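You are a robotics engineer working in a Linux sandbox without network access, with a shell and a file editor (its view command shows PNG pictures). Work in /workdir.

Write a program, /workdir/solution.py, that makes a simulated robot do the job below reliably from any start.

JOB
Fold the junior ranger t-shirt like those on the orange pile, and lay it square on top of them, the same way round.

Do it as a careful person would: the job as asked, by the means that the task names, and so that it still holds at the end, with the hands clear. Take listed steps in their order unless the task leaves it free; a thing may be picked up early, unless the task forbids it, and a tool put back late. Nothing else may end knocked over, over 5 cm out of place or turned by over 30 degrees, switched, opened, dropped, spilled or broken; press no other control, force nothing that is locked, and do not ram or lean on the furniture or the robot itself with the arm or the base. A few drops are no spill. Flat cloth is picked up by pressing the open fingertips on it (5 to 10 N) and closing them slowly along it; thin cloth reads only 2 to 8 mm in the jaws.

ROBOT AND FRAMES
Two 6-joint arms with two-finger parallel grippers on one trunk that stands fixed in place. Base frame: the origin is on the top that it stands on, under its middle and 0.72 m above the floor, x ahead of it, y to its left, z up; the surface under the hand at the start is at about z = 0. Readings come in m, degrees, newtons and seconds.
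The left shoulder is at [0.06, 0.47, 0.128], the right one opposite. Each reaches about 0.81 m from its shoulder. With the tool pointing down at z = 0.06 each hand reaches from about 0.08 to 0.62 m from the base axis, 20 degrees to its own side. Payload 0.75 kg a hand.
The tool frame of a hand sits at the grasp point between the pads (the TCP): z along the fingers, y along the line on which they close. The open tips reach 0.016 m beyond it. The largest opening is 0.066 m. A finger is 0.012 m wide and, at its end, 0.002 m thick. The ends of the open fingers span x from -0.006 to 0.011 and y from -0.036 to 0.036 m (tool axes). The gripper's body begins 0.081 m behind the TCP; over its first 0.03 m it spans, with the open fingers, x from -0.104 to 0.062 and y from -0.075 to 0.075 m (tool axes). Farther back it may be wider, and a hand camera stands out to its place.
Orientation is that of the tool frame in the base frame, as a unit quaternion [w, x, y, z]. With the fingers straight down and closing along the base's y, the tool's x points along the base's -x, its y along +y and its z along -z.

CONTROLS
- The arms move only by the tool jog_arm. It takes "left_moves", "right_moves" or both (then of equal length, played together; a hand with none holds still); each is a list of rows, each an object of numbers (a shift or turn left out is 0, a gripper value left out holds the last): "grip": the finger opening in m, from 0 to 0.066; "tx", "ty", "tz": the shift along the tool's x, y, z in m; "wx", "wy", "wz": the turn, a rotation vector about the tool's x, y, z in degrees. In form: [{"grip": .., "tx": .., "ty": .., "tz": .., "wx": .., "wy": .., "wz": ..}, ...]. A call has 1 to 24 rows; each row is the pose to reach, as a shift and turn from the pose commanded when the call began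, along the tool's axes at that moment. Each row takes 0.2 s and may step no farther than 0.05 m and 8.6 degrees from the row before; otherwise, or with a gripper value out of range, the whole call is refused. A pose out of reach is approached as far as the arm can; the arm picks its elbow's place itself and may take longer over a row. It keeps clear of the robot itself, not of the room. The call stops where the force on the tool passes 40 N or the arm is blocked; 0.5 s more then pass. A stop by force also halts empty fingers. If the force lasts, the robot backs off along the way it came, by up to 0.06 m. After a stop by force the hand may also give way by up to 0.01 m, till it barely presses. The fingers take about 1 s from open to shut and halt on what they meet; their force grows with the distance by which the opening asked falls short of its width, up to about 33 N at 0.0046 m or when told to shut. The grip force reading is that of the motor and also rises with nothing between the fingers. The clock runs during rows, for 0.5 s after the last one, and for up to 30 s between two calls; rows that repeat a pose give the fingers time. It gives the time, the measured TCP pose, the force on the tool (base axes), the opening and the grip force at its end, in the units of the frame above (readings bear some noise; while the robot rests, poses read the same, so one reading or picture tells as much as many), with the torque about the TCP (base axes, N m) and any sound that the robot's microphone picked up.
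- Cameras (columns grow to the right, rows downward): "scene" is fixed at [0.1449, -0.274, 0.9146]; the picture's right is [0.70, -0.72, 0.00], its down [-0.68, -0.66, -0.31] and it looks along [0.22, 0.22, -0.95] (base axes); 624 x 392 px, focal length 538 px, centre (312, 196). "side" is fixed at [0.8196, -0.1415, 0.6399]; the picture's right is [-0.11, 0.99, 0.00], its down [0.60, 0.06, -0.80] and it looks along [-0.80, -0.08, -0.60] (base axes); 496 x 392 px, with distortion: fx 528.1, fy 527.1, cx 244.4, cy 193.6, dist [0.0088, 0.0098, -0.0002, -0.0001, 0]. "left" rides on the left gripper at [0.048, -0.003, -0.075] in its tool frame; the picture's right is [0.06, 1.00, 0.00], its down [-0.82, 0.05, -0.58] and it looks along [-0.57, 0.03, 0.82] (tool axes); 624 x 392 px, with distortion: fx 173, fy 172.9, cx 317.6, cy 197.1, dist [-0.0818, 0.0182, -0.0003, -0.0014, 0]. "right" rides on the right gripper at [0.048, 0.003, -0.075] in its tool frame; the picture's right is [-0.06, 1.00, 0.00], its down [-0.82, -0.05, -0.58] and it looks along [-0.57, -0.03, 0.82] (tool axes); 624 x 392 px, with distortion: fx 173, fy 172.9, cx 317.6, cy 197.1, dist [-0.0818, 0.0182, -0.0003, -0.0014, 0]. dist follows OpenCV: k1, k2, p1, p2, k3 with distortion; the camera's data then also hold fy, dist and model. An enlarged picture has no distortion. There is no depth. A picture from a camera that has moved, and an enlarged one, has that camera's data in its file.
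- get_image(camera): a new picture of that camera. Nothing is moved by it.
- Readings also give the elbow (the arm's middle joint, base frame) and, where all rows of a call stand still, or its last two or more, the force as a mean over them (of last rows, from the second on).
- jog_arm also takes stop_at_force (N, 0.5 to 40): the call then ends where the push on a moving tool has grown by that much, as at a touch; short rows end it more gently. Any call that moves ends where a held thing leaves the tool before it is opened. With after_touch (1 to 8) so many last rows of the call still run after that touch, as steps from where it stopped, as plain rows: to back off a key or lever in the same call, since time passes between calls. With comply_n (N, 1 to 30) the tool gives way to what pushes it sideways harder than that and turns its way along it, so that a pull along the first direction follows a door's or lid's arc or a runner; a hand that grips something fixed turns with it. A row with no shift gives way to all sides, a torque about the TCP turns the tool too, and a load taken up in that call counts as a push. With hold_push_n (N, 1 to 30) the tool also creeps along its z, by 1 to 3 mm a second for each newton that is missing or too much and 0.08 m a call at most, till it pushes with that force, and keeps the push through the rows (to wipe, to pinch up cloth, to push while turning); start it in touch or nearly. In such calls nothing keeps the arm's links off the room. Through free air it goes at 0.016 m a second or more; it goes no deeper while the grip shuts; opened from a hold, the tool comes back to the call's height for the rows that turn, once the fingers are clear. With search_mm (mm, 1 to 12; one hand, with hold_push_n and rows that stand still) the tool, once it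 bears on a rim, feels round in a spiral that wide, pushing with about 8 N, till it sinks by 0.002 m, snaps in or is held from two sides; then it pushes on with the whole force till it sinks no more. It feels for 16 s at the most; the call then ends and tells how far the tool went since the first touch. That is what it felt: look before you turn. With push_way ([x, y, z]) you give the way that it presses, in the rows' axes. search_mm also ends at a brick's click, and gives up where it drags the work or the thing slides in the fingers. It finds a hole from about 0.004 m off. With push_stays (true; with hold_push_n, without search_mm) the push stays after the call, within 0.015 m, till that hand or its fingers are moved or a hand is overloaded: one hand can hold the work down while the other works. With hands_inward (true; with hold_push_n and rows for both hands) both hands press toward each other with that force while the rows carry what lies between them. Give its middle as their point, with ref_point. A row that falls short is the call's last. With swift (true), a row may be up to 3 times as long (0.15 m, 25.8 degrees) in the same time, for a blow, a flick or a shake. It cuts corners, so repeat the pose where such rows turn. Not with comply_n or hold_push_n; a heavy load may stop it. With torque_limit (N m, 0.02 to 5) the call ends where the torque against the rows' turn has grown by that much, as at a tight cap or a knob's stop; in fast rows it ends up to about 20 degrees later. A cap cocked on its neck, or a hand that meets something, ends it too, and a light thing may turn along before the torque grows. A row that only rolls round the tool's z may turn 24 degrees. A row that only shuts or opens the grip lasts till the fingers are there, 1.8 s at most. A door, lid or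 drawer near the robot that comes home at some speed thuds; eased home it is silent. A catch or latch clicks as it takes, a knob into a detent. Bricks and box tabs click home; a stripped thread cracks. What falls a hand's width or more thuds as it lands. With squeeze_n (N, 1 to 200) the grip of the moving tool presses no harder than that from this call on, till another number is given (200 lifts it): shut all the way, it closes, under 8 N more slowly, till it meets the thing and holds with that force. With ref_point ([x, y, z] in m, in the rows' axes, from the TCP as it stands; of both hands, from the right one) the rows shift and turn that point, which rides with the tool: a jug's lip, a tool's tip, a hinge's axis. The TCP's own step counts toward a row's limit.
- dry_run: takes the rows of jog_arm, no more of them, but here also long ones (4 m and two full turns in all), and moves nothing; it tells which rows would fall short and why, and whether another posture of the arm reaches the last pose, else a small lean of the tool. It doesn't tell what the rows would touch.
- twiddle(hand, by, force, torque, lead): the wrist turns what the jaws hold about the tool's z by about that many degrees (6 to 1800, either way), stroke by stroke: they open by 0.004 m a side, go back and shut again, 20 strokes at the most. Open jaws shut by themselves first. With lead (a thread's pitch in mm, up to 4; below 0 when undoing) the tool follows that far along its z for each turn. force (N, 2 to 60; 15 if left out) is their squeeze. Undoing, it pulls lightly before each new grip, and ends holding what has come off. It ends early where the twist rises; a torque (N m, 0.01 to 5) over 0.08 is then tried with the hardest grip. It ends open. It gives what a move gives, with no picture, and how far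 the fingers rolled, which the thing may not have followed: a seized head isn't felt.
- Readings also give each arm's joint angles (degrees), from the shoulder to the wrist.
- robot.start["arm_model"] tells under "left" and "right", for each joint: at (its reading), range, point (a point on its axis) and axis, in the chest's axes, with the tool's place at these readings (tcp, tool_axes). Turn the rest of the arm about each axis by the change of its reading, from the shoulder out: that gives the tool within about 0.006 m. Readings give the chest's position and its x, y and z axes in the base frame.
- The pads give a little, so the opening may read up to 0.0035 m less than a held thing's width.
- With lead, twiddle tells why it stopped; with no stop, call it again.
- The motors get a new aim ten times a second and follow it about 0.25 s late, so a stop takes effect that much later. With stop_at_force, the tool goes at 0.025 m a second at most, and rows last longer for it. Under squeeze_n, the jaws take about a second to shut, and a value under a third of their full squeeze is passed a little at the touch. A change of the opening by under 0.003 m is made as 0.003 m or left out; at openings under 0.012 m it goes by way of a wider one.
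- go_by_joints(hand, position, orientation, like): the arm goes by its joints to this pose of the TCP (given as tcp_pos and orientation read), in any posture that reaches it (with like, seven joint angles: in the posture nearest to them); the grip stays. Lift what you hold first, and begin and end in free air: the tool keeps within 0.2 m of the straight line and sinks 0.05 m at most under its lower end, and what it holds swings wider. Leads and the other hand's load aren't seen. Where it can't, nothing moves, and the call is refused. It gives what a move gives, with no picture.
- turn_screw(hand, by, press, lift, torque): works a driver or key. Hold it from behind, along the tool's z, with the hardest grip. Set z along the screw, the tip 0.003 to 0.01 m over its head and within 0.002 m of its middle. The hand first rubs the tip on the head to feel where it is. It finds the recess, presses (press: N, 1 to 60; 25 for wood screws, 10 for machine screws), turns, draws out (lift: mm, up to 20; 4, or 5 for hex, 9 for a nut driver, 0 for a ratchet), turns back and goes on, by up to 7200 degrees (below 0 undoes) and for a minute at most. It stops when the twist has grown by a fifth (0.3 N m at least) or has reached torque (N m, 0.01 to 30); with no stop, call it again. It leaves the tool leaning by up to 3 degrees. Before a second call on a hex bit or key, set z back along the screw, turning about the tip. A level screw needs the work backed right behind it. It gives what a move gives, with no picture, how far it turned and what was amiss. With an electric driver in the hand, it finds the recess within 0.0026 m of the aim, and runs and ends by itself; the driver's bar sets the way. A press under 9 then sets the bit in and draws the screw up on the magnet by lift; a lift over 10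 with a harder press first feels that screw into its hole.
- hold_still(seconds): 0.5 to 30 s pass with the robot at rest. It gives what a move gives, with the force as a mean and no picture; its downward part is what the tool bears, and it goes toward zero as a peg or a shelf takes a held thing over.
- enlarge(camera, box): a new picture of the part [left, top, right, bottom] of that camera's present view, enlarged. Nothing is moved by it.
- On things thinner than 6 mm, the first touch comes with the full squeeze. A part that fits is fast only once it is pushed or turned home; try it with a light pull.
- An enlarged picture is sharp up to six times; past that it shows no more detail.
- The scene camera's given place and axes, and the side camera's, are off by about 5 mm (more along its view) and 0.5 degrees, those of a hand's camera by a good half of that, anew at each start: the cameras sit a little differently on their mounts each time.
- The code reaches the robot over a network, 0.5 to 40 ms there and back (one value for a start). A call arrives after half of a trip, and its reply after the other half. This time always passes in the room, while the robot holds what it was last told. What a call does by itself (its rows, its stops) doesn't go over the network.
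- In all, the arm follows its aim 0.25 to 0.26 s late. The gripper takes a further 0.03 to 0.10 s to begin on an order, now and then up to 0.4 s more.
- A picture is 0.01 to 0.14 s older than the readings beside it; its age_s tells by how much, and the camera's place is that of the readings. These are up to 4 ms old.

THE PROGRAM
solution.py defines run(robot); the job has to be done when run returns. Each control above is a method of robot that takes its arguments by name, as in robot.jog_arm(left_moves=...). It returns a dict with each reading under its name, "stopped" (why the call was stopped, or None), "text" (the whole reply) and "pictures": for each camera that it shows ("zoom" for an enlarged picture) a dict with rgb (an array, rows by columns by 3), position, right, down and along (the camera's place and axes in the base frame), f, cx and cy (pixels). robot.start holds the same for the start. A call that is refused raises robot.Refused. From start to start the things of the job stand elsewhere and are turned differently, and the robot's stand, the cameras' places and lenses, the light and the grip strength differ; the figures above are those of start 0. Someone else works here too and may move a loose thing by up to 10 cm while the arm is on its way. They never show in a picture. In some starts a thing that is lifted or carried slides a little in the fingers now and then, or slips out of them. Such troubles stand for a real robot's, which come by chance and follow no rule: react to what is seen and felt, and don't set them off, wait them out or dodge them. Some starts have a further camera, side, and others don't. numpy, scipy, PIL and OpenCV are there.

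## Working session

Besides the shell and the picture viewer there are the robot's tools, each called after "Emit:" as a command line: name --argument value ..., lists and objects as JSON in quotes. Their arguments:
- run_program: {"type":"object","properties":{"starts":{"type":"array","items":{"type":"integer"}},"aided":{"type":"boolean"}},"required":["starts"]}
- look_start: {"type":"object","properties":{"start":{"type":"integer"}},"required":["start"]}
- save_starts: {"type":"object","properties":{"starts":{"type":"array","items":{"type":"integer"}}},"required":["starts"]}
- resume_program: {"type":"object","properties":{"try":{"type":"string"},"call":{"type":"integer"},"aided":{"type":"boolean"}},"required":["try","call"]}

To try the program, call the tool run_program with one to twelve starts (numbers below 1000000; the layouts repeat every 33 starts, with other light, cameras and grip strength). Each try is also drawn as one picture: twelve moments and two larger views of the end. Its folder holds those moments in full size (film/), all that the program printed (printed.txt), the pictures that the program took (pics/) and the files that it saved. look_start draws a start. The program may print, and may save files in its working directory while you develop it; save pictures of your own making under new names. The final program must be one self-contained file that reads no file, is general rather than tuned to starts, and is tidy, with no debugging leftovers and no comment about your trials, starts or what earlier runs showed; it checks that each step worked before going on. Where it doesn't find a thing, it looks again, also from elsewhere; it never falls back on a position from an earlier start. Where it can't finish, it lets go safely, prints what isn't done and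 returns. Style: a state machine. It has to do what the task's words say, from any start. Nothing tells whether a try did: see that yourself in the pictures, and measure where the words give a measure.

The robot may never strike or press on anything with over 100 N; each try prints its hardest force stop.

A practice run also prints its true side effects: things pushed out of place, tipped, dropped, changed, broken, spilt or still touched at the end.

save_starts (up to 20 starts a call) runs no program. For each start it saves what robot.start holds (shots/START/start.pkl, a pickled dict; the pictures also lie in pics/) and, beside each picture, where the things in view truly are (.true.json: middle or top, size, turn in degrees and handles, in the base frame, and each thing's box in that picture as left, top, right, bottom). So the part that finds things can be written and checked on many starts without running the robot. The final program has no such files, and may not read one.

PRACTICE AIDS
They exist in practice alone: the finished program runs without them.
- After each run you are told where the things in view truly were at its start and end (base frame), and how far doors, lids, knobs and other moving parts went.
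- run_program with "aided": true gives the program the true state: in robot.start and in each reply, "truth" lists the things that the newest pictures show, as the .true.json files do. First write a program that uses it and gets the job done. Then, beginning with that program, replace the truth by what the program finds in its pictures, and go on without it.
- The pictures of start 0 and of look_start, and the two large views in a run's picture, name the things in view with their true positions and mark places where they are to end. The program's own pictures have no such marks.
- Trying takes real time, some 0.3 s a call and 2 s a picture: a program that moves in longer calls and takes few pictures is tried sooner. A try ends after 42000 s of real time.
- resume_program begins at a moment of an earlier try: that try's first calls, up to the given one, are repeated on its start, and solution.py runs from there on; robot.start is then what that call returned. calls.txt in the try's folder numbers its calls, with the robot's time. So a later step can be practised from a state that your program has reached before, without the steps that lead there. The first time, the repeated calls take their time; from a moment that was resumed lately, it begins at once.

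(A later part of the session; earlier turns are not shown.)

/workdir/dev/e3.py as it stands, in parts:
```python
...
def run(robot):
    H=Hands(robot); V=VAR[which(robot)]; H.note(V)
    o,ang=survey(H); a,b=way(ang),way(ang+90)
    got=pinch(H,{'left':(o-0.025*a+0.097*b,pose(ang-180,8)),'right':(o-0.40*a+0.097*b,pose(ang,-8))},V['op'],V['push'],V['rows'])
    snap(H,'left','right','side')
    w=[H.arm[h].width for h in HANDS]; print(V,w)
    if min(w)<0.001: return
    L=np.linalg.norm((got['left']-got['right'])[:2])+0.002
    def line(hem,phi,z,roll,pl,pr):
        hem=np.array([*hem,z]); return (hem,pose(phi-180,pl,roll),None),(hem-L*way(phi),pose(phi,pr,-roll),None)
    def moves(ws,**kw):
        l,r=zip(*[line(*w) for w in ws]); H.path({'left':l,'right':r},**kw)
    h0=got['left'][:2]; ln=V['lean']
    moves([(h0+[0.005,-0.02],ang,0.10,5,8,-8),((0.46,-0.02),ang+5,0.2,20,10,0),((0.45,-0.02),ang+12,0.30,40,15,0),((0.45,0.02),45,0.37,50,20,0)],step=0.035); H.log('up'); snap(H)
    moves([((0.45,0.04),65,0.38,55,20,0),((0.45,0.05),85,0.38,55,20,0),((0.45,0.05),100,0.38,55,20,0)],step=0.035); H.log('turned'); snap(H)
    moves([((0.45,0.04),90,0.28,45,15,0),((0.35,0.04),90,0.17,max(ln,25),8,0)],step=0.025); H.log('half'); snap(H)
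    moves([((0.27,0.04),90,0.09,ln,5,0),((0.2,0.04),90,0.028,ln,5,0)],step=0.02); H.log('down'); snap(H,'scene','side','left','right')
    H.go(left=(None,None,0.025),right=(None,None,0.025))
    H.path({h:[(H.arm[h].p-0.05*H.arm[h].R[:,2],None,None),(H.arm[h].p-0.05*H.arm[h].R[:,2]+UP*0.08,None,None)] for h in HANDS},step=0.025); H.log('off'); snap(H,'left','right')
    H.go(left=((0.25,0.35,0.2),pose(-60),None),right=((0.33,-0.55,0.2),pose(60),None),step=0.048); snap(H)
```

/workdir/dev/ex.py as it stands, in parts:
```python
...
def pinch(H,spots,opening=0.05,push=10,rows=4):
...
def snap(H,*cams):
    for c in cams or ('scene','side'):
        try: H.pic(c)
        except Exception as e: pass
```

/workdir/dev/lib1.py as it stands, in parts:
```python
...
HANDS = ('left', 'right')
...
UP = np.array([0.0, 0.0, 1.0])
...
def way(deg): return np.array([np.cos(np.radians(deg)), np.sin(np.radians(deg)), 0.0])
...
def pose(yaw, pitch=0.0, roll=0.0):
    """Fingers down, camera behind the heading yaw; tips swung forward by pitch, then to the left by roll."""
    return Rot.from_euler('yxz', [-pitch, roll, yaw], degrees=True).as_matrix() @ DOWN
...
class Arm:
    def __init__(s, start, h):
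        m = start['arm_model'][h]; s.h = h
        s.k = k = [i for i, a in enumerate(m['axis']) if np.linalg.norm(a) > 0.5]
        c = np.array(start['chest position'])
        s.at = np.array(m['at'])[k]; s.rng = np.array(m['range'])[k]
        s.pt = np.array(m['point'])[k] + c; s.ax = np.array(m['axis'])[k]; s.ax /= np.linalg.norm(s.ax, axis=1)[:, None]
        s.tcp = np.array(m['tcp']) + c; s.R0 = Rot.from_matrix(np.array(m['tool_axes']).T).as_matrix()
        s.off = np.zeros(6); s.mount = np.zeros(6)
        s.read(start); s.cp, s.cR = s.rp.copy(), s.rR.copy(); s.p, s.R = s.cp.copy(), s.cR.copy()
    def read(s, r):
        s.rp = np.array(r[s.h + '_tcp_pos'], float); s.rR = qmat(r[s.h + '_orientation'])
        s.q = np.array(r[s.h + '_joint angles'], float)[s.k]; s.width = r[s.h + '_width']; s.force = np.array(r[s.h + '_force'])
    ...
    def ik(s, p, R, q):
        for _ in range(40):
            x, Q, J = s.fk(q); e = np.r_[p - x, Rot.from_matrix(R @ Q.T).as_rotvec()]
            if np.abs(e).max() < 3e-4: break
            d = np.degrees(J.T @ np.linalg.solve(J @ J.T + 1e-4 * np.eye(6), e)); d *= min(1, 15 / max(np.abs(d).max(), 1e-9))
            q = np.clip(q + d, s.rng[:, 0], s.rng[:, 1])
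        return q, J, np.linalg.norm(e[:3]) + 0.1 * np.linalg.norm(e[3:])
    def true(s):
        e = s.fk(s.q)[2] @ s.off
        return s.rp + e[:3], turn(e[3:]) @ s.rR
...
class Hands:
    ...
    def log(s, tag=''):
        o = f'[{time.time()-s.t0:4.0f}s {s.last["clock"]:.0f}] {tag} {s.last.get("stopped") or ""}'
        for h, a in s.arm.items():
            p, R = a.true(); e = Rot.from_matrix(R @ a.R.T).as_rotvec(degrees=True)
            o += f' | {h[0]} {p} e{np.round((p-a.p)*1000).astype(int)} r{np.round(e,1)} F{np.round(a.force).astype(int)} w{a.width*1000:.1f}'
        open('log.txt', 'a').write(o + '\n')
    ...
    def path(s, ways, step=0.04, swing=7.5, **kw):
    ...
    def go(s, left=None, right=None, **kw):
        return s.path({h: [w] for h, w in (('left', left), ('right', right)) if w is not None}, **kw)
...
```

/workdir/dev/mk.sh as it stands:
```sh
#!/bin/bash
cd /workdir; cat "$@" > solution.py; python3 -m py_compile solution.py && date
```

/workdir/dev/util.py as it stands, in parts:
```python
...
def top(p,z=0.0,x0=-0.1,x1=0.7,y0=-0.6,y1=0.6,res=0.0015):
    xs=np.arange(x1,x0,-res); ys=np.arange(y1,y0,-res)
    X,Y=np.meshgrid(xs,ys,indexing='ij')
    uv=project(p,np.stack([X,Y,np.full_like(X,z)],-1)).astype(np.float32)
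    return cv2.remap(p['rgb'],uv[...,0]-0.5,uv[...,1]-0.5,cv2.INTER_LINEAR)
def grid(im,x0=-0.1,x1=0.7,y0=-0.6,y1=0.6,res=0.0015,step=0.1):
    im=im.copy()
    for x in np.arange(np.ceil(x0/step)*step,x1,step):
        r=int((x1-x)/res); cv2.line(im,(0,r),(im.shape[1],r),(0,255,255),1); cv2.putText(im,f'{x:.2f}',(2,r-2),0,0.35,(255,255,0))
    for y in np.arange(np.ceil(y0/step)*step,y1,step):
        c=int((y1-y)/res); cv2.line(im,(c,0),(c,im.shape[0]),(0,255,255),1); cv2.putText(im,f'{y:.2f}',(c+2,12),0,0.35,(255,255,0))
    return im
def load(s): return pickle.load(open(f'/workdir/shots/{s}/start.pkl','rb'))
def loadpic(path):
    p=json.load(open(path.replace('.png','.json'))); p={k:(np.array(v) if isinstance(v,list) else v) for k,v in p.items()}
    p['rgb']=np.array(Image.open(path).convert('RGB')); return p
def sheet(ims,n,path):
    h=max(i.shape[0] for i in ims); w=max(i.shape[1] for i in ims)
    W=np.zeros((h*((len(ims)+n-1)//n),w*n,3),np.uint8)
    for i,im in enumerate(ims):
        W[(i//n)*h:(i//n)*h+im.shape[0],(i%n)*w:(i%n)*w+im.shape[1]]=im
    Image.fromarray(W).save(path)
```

```bash
cd /workdir; python3 - <<'E'
s=open('dev/lib1.py').read()
s=s.replace("""        s.off = np.zeros(6); s.mount""","""        s.rng[2, 0] = max(s.rng[2, 0], 14)
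        s.links = [np.linalg.norm(b - a) for a, b in ((s.pt[1], s.pt[2]), (s.pt[2], s.pt[4]), (s.pt[4], s.tcp))]
        s.off = np.zeros(6); s.mount""")
s=s.replace("""    def true(s):""","""    def strain(s, p, z):
        l1, l2, l3 = s.links; wrist = p - l3 * z; w = wrist - s.pt[1]; d = np.linalg.norm(w, axis=-1)
        flat = np.hypot(w[..., 0], w[..., 1]); c = np.clip(d, 0.1, l1 + l2)
        rise = np.arctan2(w[..., 2], flat) - np.arccos(np.clip((l2 * l2 + c * c - l1 * l1) / (2 * l2 * c), -1, 1))
        bend = np.degrees(np.arccos(np.clip(np.cos(rise) * (w[..., 0] * z[..., 0] + w[..., 1] * z[..., 1]) / flat + np.sin(rise) * z[..., 2], -1, 1)))
        over = lambda v: np.maximum(v, 0)
        return over(d - (l1 + l2 - 0.018)) + over(0.2 - flat) + 0.003 * (over(bend - 116) + over(28 - bend)) + over(0.11 - np.hypot(wrist[..., 0], wrist[..., 1]))
    def aim(s, p, yaw, pitch=0.0, roll=0.0, level=False):
        P, Q = np.meshgrid(pitch + np.arange(-50, 51, 1.0), [roll] if level else roll + np.arange(-80, 81, 1.0))
        a, b = np.radians(P), np.radians(Q)
        z = np.sin(a)[..., None] * way(yaw) + (np.cos(a) * np.sin(b))[..., None] * way(yaw + 90) - (np.cos(a) * np.cos(b))[..., None] * UP
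        i = np.argmin(1e6 * s.strain(np.asarray(p, float), z) + 3 * (P - pitch) ** 2 + (Q - roll) ** 2)
        return pose(yaw, P.flat[i], Q.flat[i])
    def true(s):""")
open('dev/lib1.py','w').write(s)
s=open('dev/e3.py').read()
s=s.replace("got=pinch(H,{'left':(o-0.025*a+0.097*b,pose(ang-180,8)),'right':(o-0.40*a+0.097*b,pose(ang,-8))}","A=H.arm; pl,pr=o-0.025*a+0.097*b,o-0.40*a+0.097*b\n    got=pinch(H,{'left':(pl,A['left'].aim(pl+UP*0.05,ang-180,level=True)),'right':(pr,A['right'].aim(pr+UP*0.02,ang,-8,level=True))}")
s=s.replace("return (hem,pose(phi-180,pl,roll),None),(hem-L*way(phi),pose(phi,pr,-roll),None)","sh=hem-L*way(phi); return (hem,A['left'].aim(hem,phi-180,pl,roll),None),(sh,A['right'].aim(sh,phi,pr,-roll),None)")
i=s.index("    moves([(h0"); j=s.index("    H.go(left=(None,None,0.025)")
s=s[:i]+"""    moves([(h0+[0.01,-0.01],ang+2,0.10,5,0,-4),((0.46,0.01),ang+10,0.2,15,0,0),((0.45,0.01),ang+22,0.30,20,0,0),((0.44,0.03),50,0.37,25,0,0)],step=0.035); H.log('up'); snap(H)
    moves([((0.44,0.03),68,0.38,30,0,0),((0.45,0.03),86,0.38,35,0,0),((0.46,0.03),104,0.38,40,0,0)],step=0.035); H.log('turned'); snap(H)
    moves([((0.47,0.02),98,0.28,40,5,0),((0.37,0.02),98,0.17,max(ln,25),8,0)],step=0.025); H.log('half'); snap(H)
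    moves([((0.29,0.02),98,0.09,ln,10,0),((0.22,0.02),98,0.028,ln,12,0)],step=0.02); H.log('down'); snap(H,'scene','side','left','right')
"""+s[j:]
s=s.replace('lean=40','lean=35')
open('dev/e3.py','w').write(s)
E
cat > dev/t4.py <<'E'
import sys; sys.path.insert(0,'dev')
from util import *; from lib1 import *
st=load(0); A={h:Arm(st,h) for h in HANDS}; q={h:A[h].q for h in HANDS}
L=0.377; ang=12; ln=35; h0=np.array((0.446,0.037))
for hem,phi,z,roll,pl,pr in [(h0,ang,0.018,0,0,-8),(h0+[0.01,-0.01],ang+2,0.10,5,0,-4),((0.46,0.01),ang+10,0.2,15,0,0),((0.45,0.01),ang+22,0.30,20,0,0),((0.44,0.03),50,0.37,25,0,0),((0.44,0.03),68,0.38,30,0,0),((0.45,0.03),86,0.38,35,0,0),((0.46,0.03),104,0.38,40,0,0),((0.47,0.02),98,0.28,40,5,0),((0.37,0.02),98,0.17,max(ln,25),8,0),((0.29,0.02),98,0.09,ln,10,0),((0.22,0.02),98,0.028,ln,12,0)]:
    hem=np.array([*hem,z]); o=''; sh=hem-L*way(phi)
    for h,(p,R) in zip(HANDS,((hem,A['left'].aim(hem,phi-180,pl,roll)),(sh,A['right'].aim(sh,phi,pr,-roll)))):
        for _ in range(3): q[h],J,m=A[h].ik(p,R,q[h])
        o+=f'{h} {np.round([R[:,2]@way(phi),R[:,2]@way(phi-90)],2)} {np.round(q[h]).astype(int)} {m*1000:.0f}  '
    print(o)
E
python3 dev/t4.py; dev/mk.sh dev/lib1.py dev/ids.py dev/ex.py dev/e3.py
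```

```text
left [0. 0.] [  48   56   40    0   84 -120] 0  right [-0.14 -0.  ] [84 25 97  9 61 68] 0  
left [0.02 0.17] [  47   48   40    4   83 -119] 0  right [-0.07  0.07] [85 16 93  3 76 70] 0  
left [0.   0.42] [  46   39   40    9   78 -112] 0  right [0.   0.26] [85  6 90 -7 98 63] 0  
left [-0.   0.6] [ 48  30  40   5  73 -98] 0  right [0.   0.34] [ 83  -5  84 -14 115  45] 0  
left [-0.03  0.69] [ 51  24  39  -6  73 -80] 0  right [0.09 0.36] [ 74 -15  81 -24 116  12] 0  
left [-0.07  0.75] [ 56  24  40 -23  72 -59] 0  right [0.  0.5] [ 52 -18  84 -30 103 -26] 0  
left [-0.12  0.83] [ 61  27  40 -41  73 -39] 0  right [-0.    0.57] [ 28 -11  79 -18  81 -60] 0  
left [-0.22  0.9 ] [ 64  31  40 -60  75 -23] 0  right [-0.    0.64] [ 16   9  58  -1  73 -88] 0  
left [-0.14  0.74] [ 60  36  40 -40  77 -27] 0  right [0.   0.64] [ 16  -2  91  -7  51 -79] 0  
left [-0.14  0.57] [ 66  25  73 -34  67  -9] 0  right [0.   0.57] [ 22 -14 123 -13  37 -68] 0  
left [-0.17  0.56] [ 75  24  92 -41  56  11] 0  right [-0.02  0.53] [ 31 -19 144 -28  28 -45] 0  
left [-0.21  0.56] [ 84  27 101 -47  51  29] 0  right [-0.09  0.27] [ 39 -13 149 -22  35 -41] 0  
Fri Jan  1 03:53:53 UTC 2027
```

```bash
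cd /workdir; sed -i 's/over(0.2 - flat)/over(0.17 - flat)/; s/over(28 - bend)/over(20 - bend)/' dev/lib1.py; python3 dev/t4.py | tail -2; dev/mk.sh dev/lib1.py dev/ids.py dev/ex.py dev/e3.py
```

```text
left [-0.17  0.56] [ 75  24  92 -41  56  11] 0  right [0.   0.57] [ 31 -20 146 -33  25 -41] 0  
left [-0.21  0.56] [ 84  27 101 -47  51  29] 0  right [-0.02  0.41] [ 40 -17 155 -32  26 -31] 0  
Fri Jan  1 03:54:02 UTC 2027
```

Emit:
run_program --starts '[3,9,12,2,0,1,4,6]'

```text
start 3: the program ran to its end; ended at 37 s after 36 calls; force stops 0; side effects: none; picture: runs/006_start3/film.png
truly, at the start (base frame, m): orange t-shirt middle [0.264, -0.101, 0.002], its own corners (two of the hem, then the upper outer ends) [[0.525, -0.216, 0.002], [0.456, 0.11, 0.002], [0.099, 0.122, 0.003], [0.204, -0.372, 0.003]], the middle of its top edge [0.066, -0.143, 0.002], 100% lying open; folded orange t-shirt middle [0.28, 0.242, 0.031], turned 78.0 degrees; folded orange t-shirt middle [0.282, 0.241, 0.01], turned 75.0 degrees
truly, at the end (base frame, m): orange t-shirt middle [0.349, -0.179, 0.005], its own corners (two of the hem, then the upper outer ends) [[0.434, 0.064, 0.002], [0.261, 0.037, 0.002], [0.38, -0.299, 0.001], [0.579, -0.255, -0.016]], the middle of its top edge [0.35, -0.38, 0.002], 78% lying open; folded orange t-shirt middle [0.28, 0.242, 0.031], turned 78.0 degrees; folded orange t-shirt middle [0.282, 0.241, 0.01], turned 75.0 degrees
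{'op': 0.05, 'push': 10, 'rows': 4, 'lean': 35} [0.0036, 0.0039]

start 9: the program ran to its end; ended at 38 s after 36 calls; force stops 0; side effects: none; picture: runs/006_start9/film.png
truly, at the start (base frame, m): orange t-shirt middle [0.264, -0.101, 0.002], its own corners (two of the hem, then the upper outer ends) [[0.525, -0.216, 0.002], [0.456, 0.11, 0.002], [0.099, 0.122, 0.003], [0.204, -0.372, 0.003]], the middle of its top edge [0.066, -0.143, 0.002], 100% lying open; folded orange t-shirt middle [0.361, 0.287, 0.031], turned 110.0 degrees; folded orange t-shirt middle [0.363, 0.282, 0.01], turned 107.0 degrees
truly, at the end (base frame, m): orange t-shirt middle [0.364, -0.17, 0.004], its own corners (two of the hem, then the upper outer ends) [[0.468, 0.078, 0.002], [0.256, 0.046, 0.001], [0.383, -0.286, 0.009], [0.576, -0.253, -0.04]], the middle of its top edge [0.363, -0.37, 0.002], 80% lying open; folded orange t-shirt middle [0.361, 0.287, 0.031], turned 110.0 degrees; folded orange t-shirt middle [0.363, 0.282, 0.01], turned 107.0 degrees
{'op': 0.05, 'push': 7, 'rows': 2, 'lean': 20} [0.0032, 0.0034]

start 12: the program ran to its end; ended at 37 s after 36 calls; force stops 0; side effects: none; picture: runs/006_start12/film.png
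truly, at the start (base frame, m): orange t-shirt middle [0.264, -0.101, 0.002], its own corners (two of the hem, then the upper outer ends) [[0.525, -0.216, 0.002], [0.456, 0.11, 0.002], [0.099, 0.122, 0.003], [0.204, -0.372, 0.003]], the middle of its top edge [0.066, -0.143, 0.002], 100% lying open; folded orange t-shirt middle [0.335, 0.38, 0.031], turned 92.0 degrees; folded orange t-shirt middle [0.336, 0.377, 0.01], turned 89.0 degrees
truly, at the end (base frame, m): orange t-shirt middle [0.367, -0.167, 0.005], its own corners (two of the hem, then the upper outer ends) [[0.465, 0.084, 0.002], [0.234, 0.03, 0.002], [0.397, -0.286, 0.001], [0.579, -0.244, -0.042]], the middle of its top edge [0.368, -0.366, 0.002], 78% lying open; folded orange t-shirt middle [0.335, 0.38, 0.031], turned 92.0 degrees; folded orange t-shirt middle [0.336, 0.377, 0.01], turned 89.0 degrees
{'op': 0.035, 'push': 10, 'rows': 3, 'lean': 35} [0.0033, 0.0043]

start 2: the program ran to its end; ended at 37 s after 36 calls; force stops 0; side effects: none; picture: runs/006_start2/film.png
truly, at the start (base frame, m): orange t-shirt middle [0.264, -0.101, 0.002], its own corners (two of the hem, then the upper outer ends) [[0.525, -0.216, 0.002], [0.456, 0.11, 0.002], [0.099, 0.122, 0.003], [0.204, -0.372, 0.003]], the middle of its top edge [0.066, -0.143, 0.002], 100% lying open; folded orange t-shirt middle [0.348, 0.357, 0.031], turned 79.0 degrees; folded orange t-shirt middle [0.35, 0.357, 0.01], turned 76.0 degrees
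truly, at the end (base frame, m): orange t-shirt middle [0.35, -0.171, 0.005], its own corners (two of the hem, then the upper outer ends) [[0.436, 0.079, 0.002], [0.209, 0.018, 0.002], [0.362, -0.29, 0.008], [0.578, -0.244, -0.026]], the middle of its top edge [0.356, -0.37, 0.002], 80% lying open; folded orange t-shirt middle [0.348, 0.357, 0.031], turned 79.0 degrees; folded orange t-shirt middle [0.35, 0.357, 0.01], turned 76.0 degrees
{'op': 0.05, 'push': 15, 'rows': 1, 'lean': 0} [0.0037, 0.0042]

start 0: the program ran to its end; ended at 39 s after 36 calls; force stops 0; side effects: none; picture: runs/006_start0/film.png
truly, at the start (base frame, m): orange t-shirt middle [0.264, -0.101, 0.002], its own corners (two of the hem, then the upper outer ends) [[0.525, -0.216, 0.002], [0.456, 0.11, 0.002], [0.099, 0.122, 0.003], [0.204, -0.372, 0.003]], the middle of its top edge [0.066, -0.143, 0.002], 100% lying open; folded orange t-shirt middle [0.32, 0.262, 0.031], turned 113.0 degrees; folded orange t-shirt middle [0.323, 0.26, 0.01], turned 110.0 degrees
truly, at the end (base frame, m): orange t-shirt middle [0.349, -0.17, 0.004], its own corners (two of the hem, then the upper outer ends) [[0.443, 0.082, 0.002], [0.215, 0.025, 0.001], [0.373, -0.288, 0.006], [0.577, -0.243, -0.024]], the middle of its top edge [0.355, -0.37, 0.002], 80% lying open; folded orange t-shirt middle [0.32, 0.262, 0.031], turned 113.0 degrees; folded orange t-shirt middle [0.323, 0.26, 0.01], turned 110.0 degrees
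{'op': 0.066, 'push': 10, 'rows': 4, 'lean': 35} [0.0042, 0.0055]

start 1: the program ran to its end; ended at 38 s after 36 calls; force stops 0; side effects: none; picture: runs/006_start1/film.png
truly, at the start (base frame, m): orange t-shirt middle [0.264, -0.101, 0.002], its own corners (two of the hem, then the upper outer ends) [[0.525, -0.216, 0.002], [0.456, 0.11, 0.002], [0.099, 0.122, 0.003], [0.204, -0.372, 0.003]], the middle of its top edge [0.066, -0.143, 0.002], 100% lying open; folded orange t-shirt middle [0.283, 0.332, 0.031], turned 112.0 degrees; folded orange t-shirt middle [0.286, 0.329, 0.01], turned 110.0 degrees
truly, at the end (base frame, m): orange t-shirt middle [0.36, -0.177, 0.004], its own corners (two of the hem, then the upper outer ends) [[0.462, 0.074, 0.002], [0.245, 0.038, 0.001], [0.386, -0.296, 0.001], [0.578, -0.255, -0.036]], the middle of its top edge [0.363, -0.378, 0.002], 80% lying open; folded orange t-shirt middle [0.283, 0.332, 0.031], turned 112.0 degrees; folded orange t-shirt middle [0.286, 0.329, 0.01], turned 110.0 degrees
{'op': 0.035, 'push': 15, 'rows': 1, 'lean': 20} [0.005, 0.0047]

start 4: the program ran to its end; ended at 37 s after 36 calls; force stops 0; side effects: none; picture: runs/006_start4/film.png
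truly, at the start (base frame, m): orange t-shirt middle [0.264, -0.101, 0.002], its own corners (two of the hem, then the upper outer ends) [[0.525, -0.216, 0.002], [0.456, 0.11, 0.002], [0.099, 0.122, 0.003], [0.204, -0.372, 0.003]], the middle of its top edge [0.066, -0.143, 0.002], 100% lying open; folded orange t-shirt middle [0.335, 0.336, 0.031], turned 100.0 degrees; folded orange t-shirt middle [0.335, 0.326, 0.01], turned 98.0 degrees
truly, at the end (base frame, m): orange t-shirt middle [0.37, -0.167, 0.004], its own corners (two of the hem, then the upper outer ends) [[0.466, 0.087, 0.002], [0.22, 0.011, 0.002], [0.394, -0.283, 0.001], [0.578, -0.238, -0.05]], the middle of its top edge [0.378, -0.365, 0.002], 79% lying open; folded orange t-shirt middle [0.335, 0.336, 0.031], turned 100.0 degrees; folded orange t-shirt middle [0.335, 0.326, 0.01], turned 98.0 degrees
{'op': 0.025, 'push': 10, 'rows': 2, 'lean': 35} [0.0036, 0.0039]

start 6: the program ran to its end; ended at 34 s after 36 calls; force stops 0; side effects: none; picture: runs/006_start6/film.png
truly, at the start (base frame, m): orange t-shirt middle [0.264, -0.101, 0.002], its own corners (two of the hem, then the upper outer ends) [[0.525, -0.216, 0.002], [0.456, 0.11, 0.002], [0.099, 0.122, 0.003], [0.204, -0.372, 0.003]], the middle of its top edge [0.066, -0.143, 0.002], 100% lying open; folded orange t-shirt middle [0.347, 0.326, 0.031], turned 80.0 degrees; folded orange t-shirt middle [0.349, 0.327, 0.01], turned 78.0 degrees
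truly, at the end (base frame, m): orange t-shirt middle [0.36, -0.178, 0.005], its own corners (two of the hem, then the upper outer ends) [[0.448, 0.065, 0.002], [0.269, 0.04, 0.001], [0.387, -0.298, 0.001], [0.577, -0.263, -0.032]], the middle of its top edge [0.355, -0.377, 0.002], 78% lying open; folded orange t-shirt middle [0.347, 0.326, 0.031], turned 80.0 degrees; folded orange t-shirt middle [0.349, 0.327, 0.01], turned 78.0 degrees
{'op': 0.04, 'push': 7, 'rows': 6, 'lean': 30} [0.0031, 0.0034]
```

```bash
cd /workdir; cat runs/006_start3/log.txt; ls runs/006_start3/pics | grep png | tr '\n' ' '; cat > dev/show.py <<'E'
import sys,glob; sys.path.insert(0,'/workdir/dev')
from util import *
def tv(p,z=0.005): return grid(top(p,z,0.05,0.62,-0.45,0.2,0.0014),0.05,0.62,-0.45,0.2,0.0014)
if __name__=='__main__':
    run=sys.argv[1]; cam=sys.argv[2]; idx=[int(i) for i in sys.argv[3].split(',')]; n=int(sys.argv[4]); starts=sys.argv[5:]
    ims=[]
    for d in ([f'/workdir/runs/{run}_start{s}' for s in starts] or sorted(glob.glob(f'/workdir/runs/{run}_*'))):
        fs=sorted(glob.glob(d+f'/pics/*_{"scene" if cam=="top" else cam}.png'))
        for i in idx:
            try: p=loadpic(fs[i])
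            except IndexError: continue
            im=tv(p) if cam=='top' else p['rgb'].copy()
            cv2.putText(im,d.split('start')[-1]+':'+fs[i].split('/')[-1][:3],(5,im.shape[0]-8),0,0.6,(255,255,255),2); ims.append(im)
    sheet(ims,n,'/tmp/a.png')
E
python3 dev/show.py 006 top -1 4
```

```text
{'op': 0.05, 'push': 10, 'rows': 4, 'lean': 35}
cal [-1.344 -0.611 -0.001  0.533  0.285 -2.573] [-0.403 -0.536 -0.453  2.663 -2.294 -0.44 ] [183, 127, 258, 182] 0.5181499019643983
shirt [ 0.501 -0.044] 12.591181222233702 0.16735732852937305
[   9s 10] hover  | l [0.455 0.041 0.035] e[ 0 -4  7] r[-0.7 -0.  -0.4] F[ 1 -2  4] w50.1 | r [ 0.093 -0.037  0.028] e[3 0 0] r[ 0.  -0.7 -0.4] F[0 1 4] w50.1
[  23s 12] pressed  | l [0.457 0.04  0.024] e[ 2 -5 -4] r[-1.3 -0.7 -0.2] F[ 2 -5 14] w50.4 | r [ 0.093 -0.035  0.022] e[ 3  2 -6] r[ 0.8 -0.7 -0.5] F[ 1  2 15] w50.1
[ 119s 19] shut  | l [0.46  0.041 0.024] e[ 4 -4 -4] r[-1.6 -1.1  0.1] F[-6  8 13] w3.9 | r [ 0.092 -0.034  0.022] e[ 2  2 -6] r[ 1.1 -0.6 -0.4] F[ 0 -3 12] w3.9
[ 134s 20] raised  | l [0.455 0.044 0.045] e[  1   0 -28] r[0.2 0.6 0. ] F[-6  8 -3] w3.6 | r [ 0.093 -0.04   0.044] e[ -2  -5 -28] r[-2.  -0.4  0.4] F[ 0  1 -7] w3.9
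[ 174s 23] up  | l [0.443 0.029 0.362] e[ 3 -1 -8] r[ 1.   1.  -0.3] F[ 11 -14   8] w3.6 | r [ 0.196 -0.256  0.379] e[-1  4  9] r[-1.2 -0.   0.3] F[ 0  2 -5] w3.9
[ 210s 26] turned  | l [0.457 0.03  0.387] e[-3  0  7] r[-0.4  0.1 -0.4] F[ 1 -3  4] w3.6 | r [ 0.548 -0.337  0.389] e[-3 -1  9] r[0.1 0.7 0.2] F[-12  -2 -11] w3.9
[ 248s 29] half  | l [0.37  0.02  0.168] e[ 0  0 -2] r[1.2 0.1 0.1] F[  6 -14   0] w3.4 | r [ 0.426 -0.35   0.18 ] e[ 3  4 10] r[0.1 0.8 0.1] F[9 4 3] w3.9
[ 294s 32] down  | l [0.222 0.019 0.039] e[ 2 -1 11] r[-0.6 -0.5  0.2] F[ 0 -2  4] w3.4 | r [ 0.274 -0.35   0.046] e[ 2  4 18] r[ 0.6 -0.9  0.1] F[3 0 3] w3.9
[ 315s 35] off  | l [0.191 0.027 0.143] e[ 0  1 -5] r[ 1.3 -0.4  0.1] F[ 1 -2 -7] w24.4 | r [ 0.252 -0.356  0.162] e[1 0 9] r[-0.5  0.2 -0.1] F[ 2 -1 -6] w24.9
000_left.png 000_right.png 000_scene.png 000_side.png 002_scene.png 004_left.png 005_right.png 008_left.png 009_right.png 015_left.png 016_right.png 017_side.png 019_scene.png 020_side.png 022_scene.png 023_side.png 025_scene.png 026_side.png 028_scene.png 029_side.png 030_left.png 031_right.png 034_left.png 035_right.png 038_scene.png 039_side.png 
```

View /tmp/a.png

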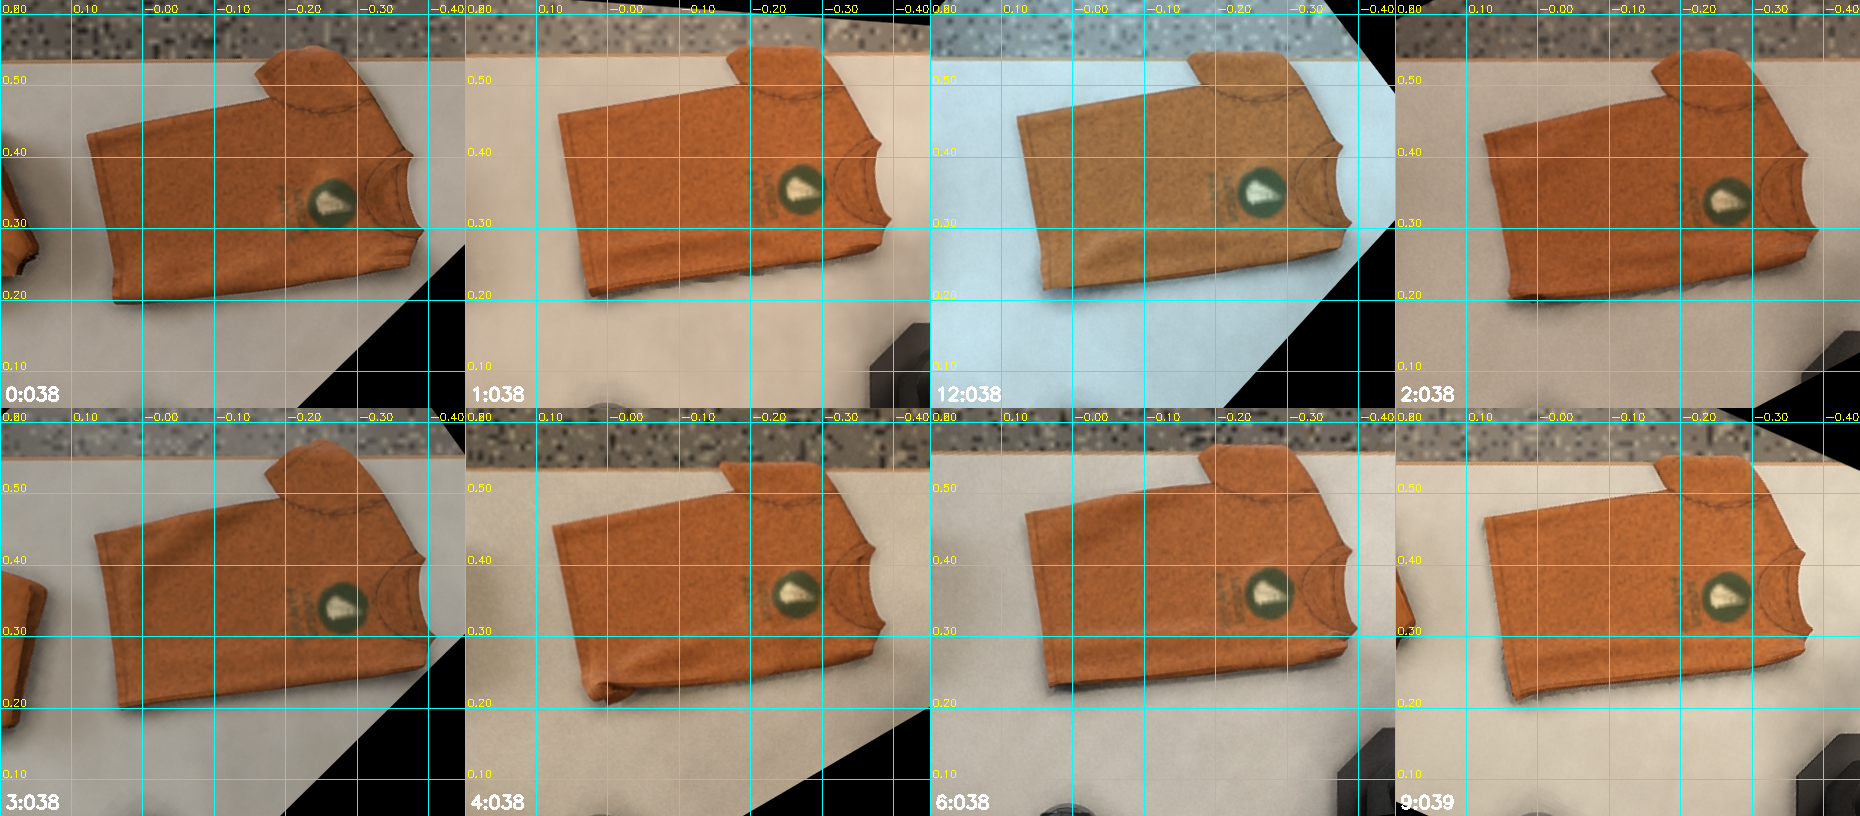

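```bash
cd /workdir; python3 - <<'E'
import sys,glob; sys.path.insert(0,'dev')
from util import *
ims=[]
for s in (0,1,12,2,3,4,6,9):
    fs=sorted(glob.glob(f'runs/006_start{s}/pics/*_left.png'))
    for i in (-3,-2,-1):
        im=loadpic(fs[i])['rgb'][0:260,160:470].copy(); cv2.putText(im,str(s),(5,250),0,0.6,(255,255,255),2); ims.append(im)
sheet(ims,6,'/tmp/b.png')
E
python3 dev/show.py 006 side -5,-3,-2,-1 4 3 4 2
```

```text
(no output)
```

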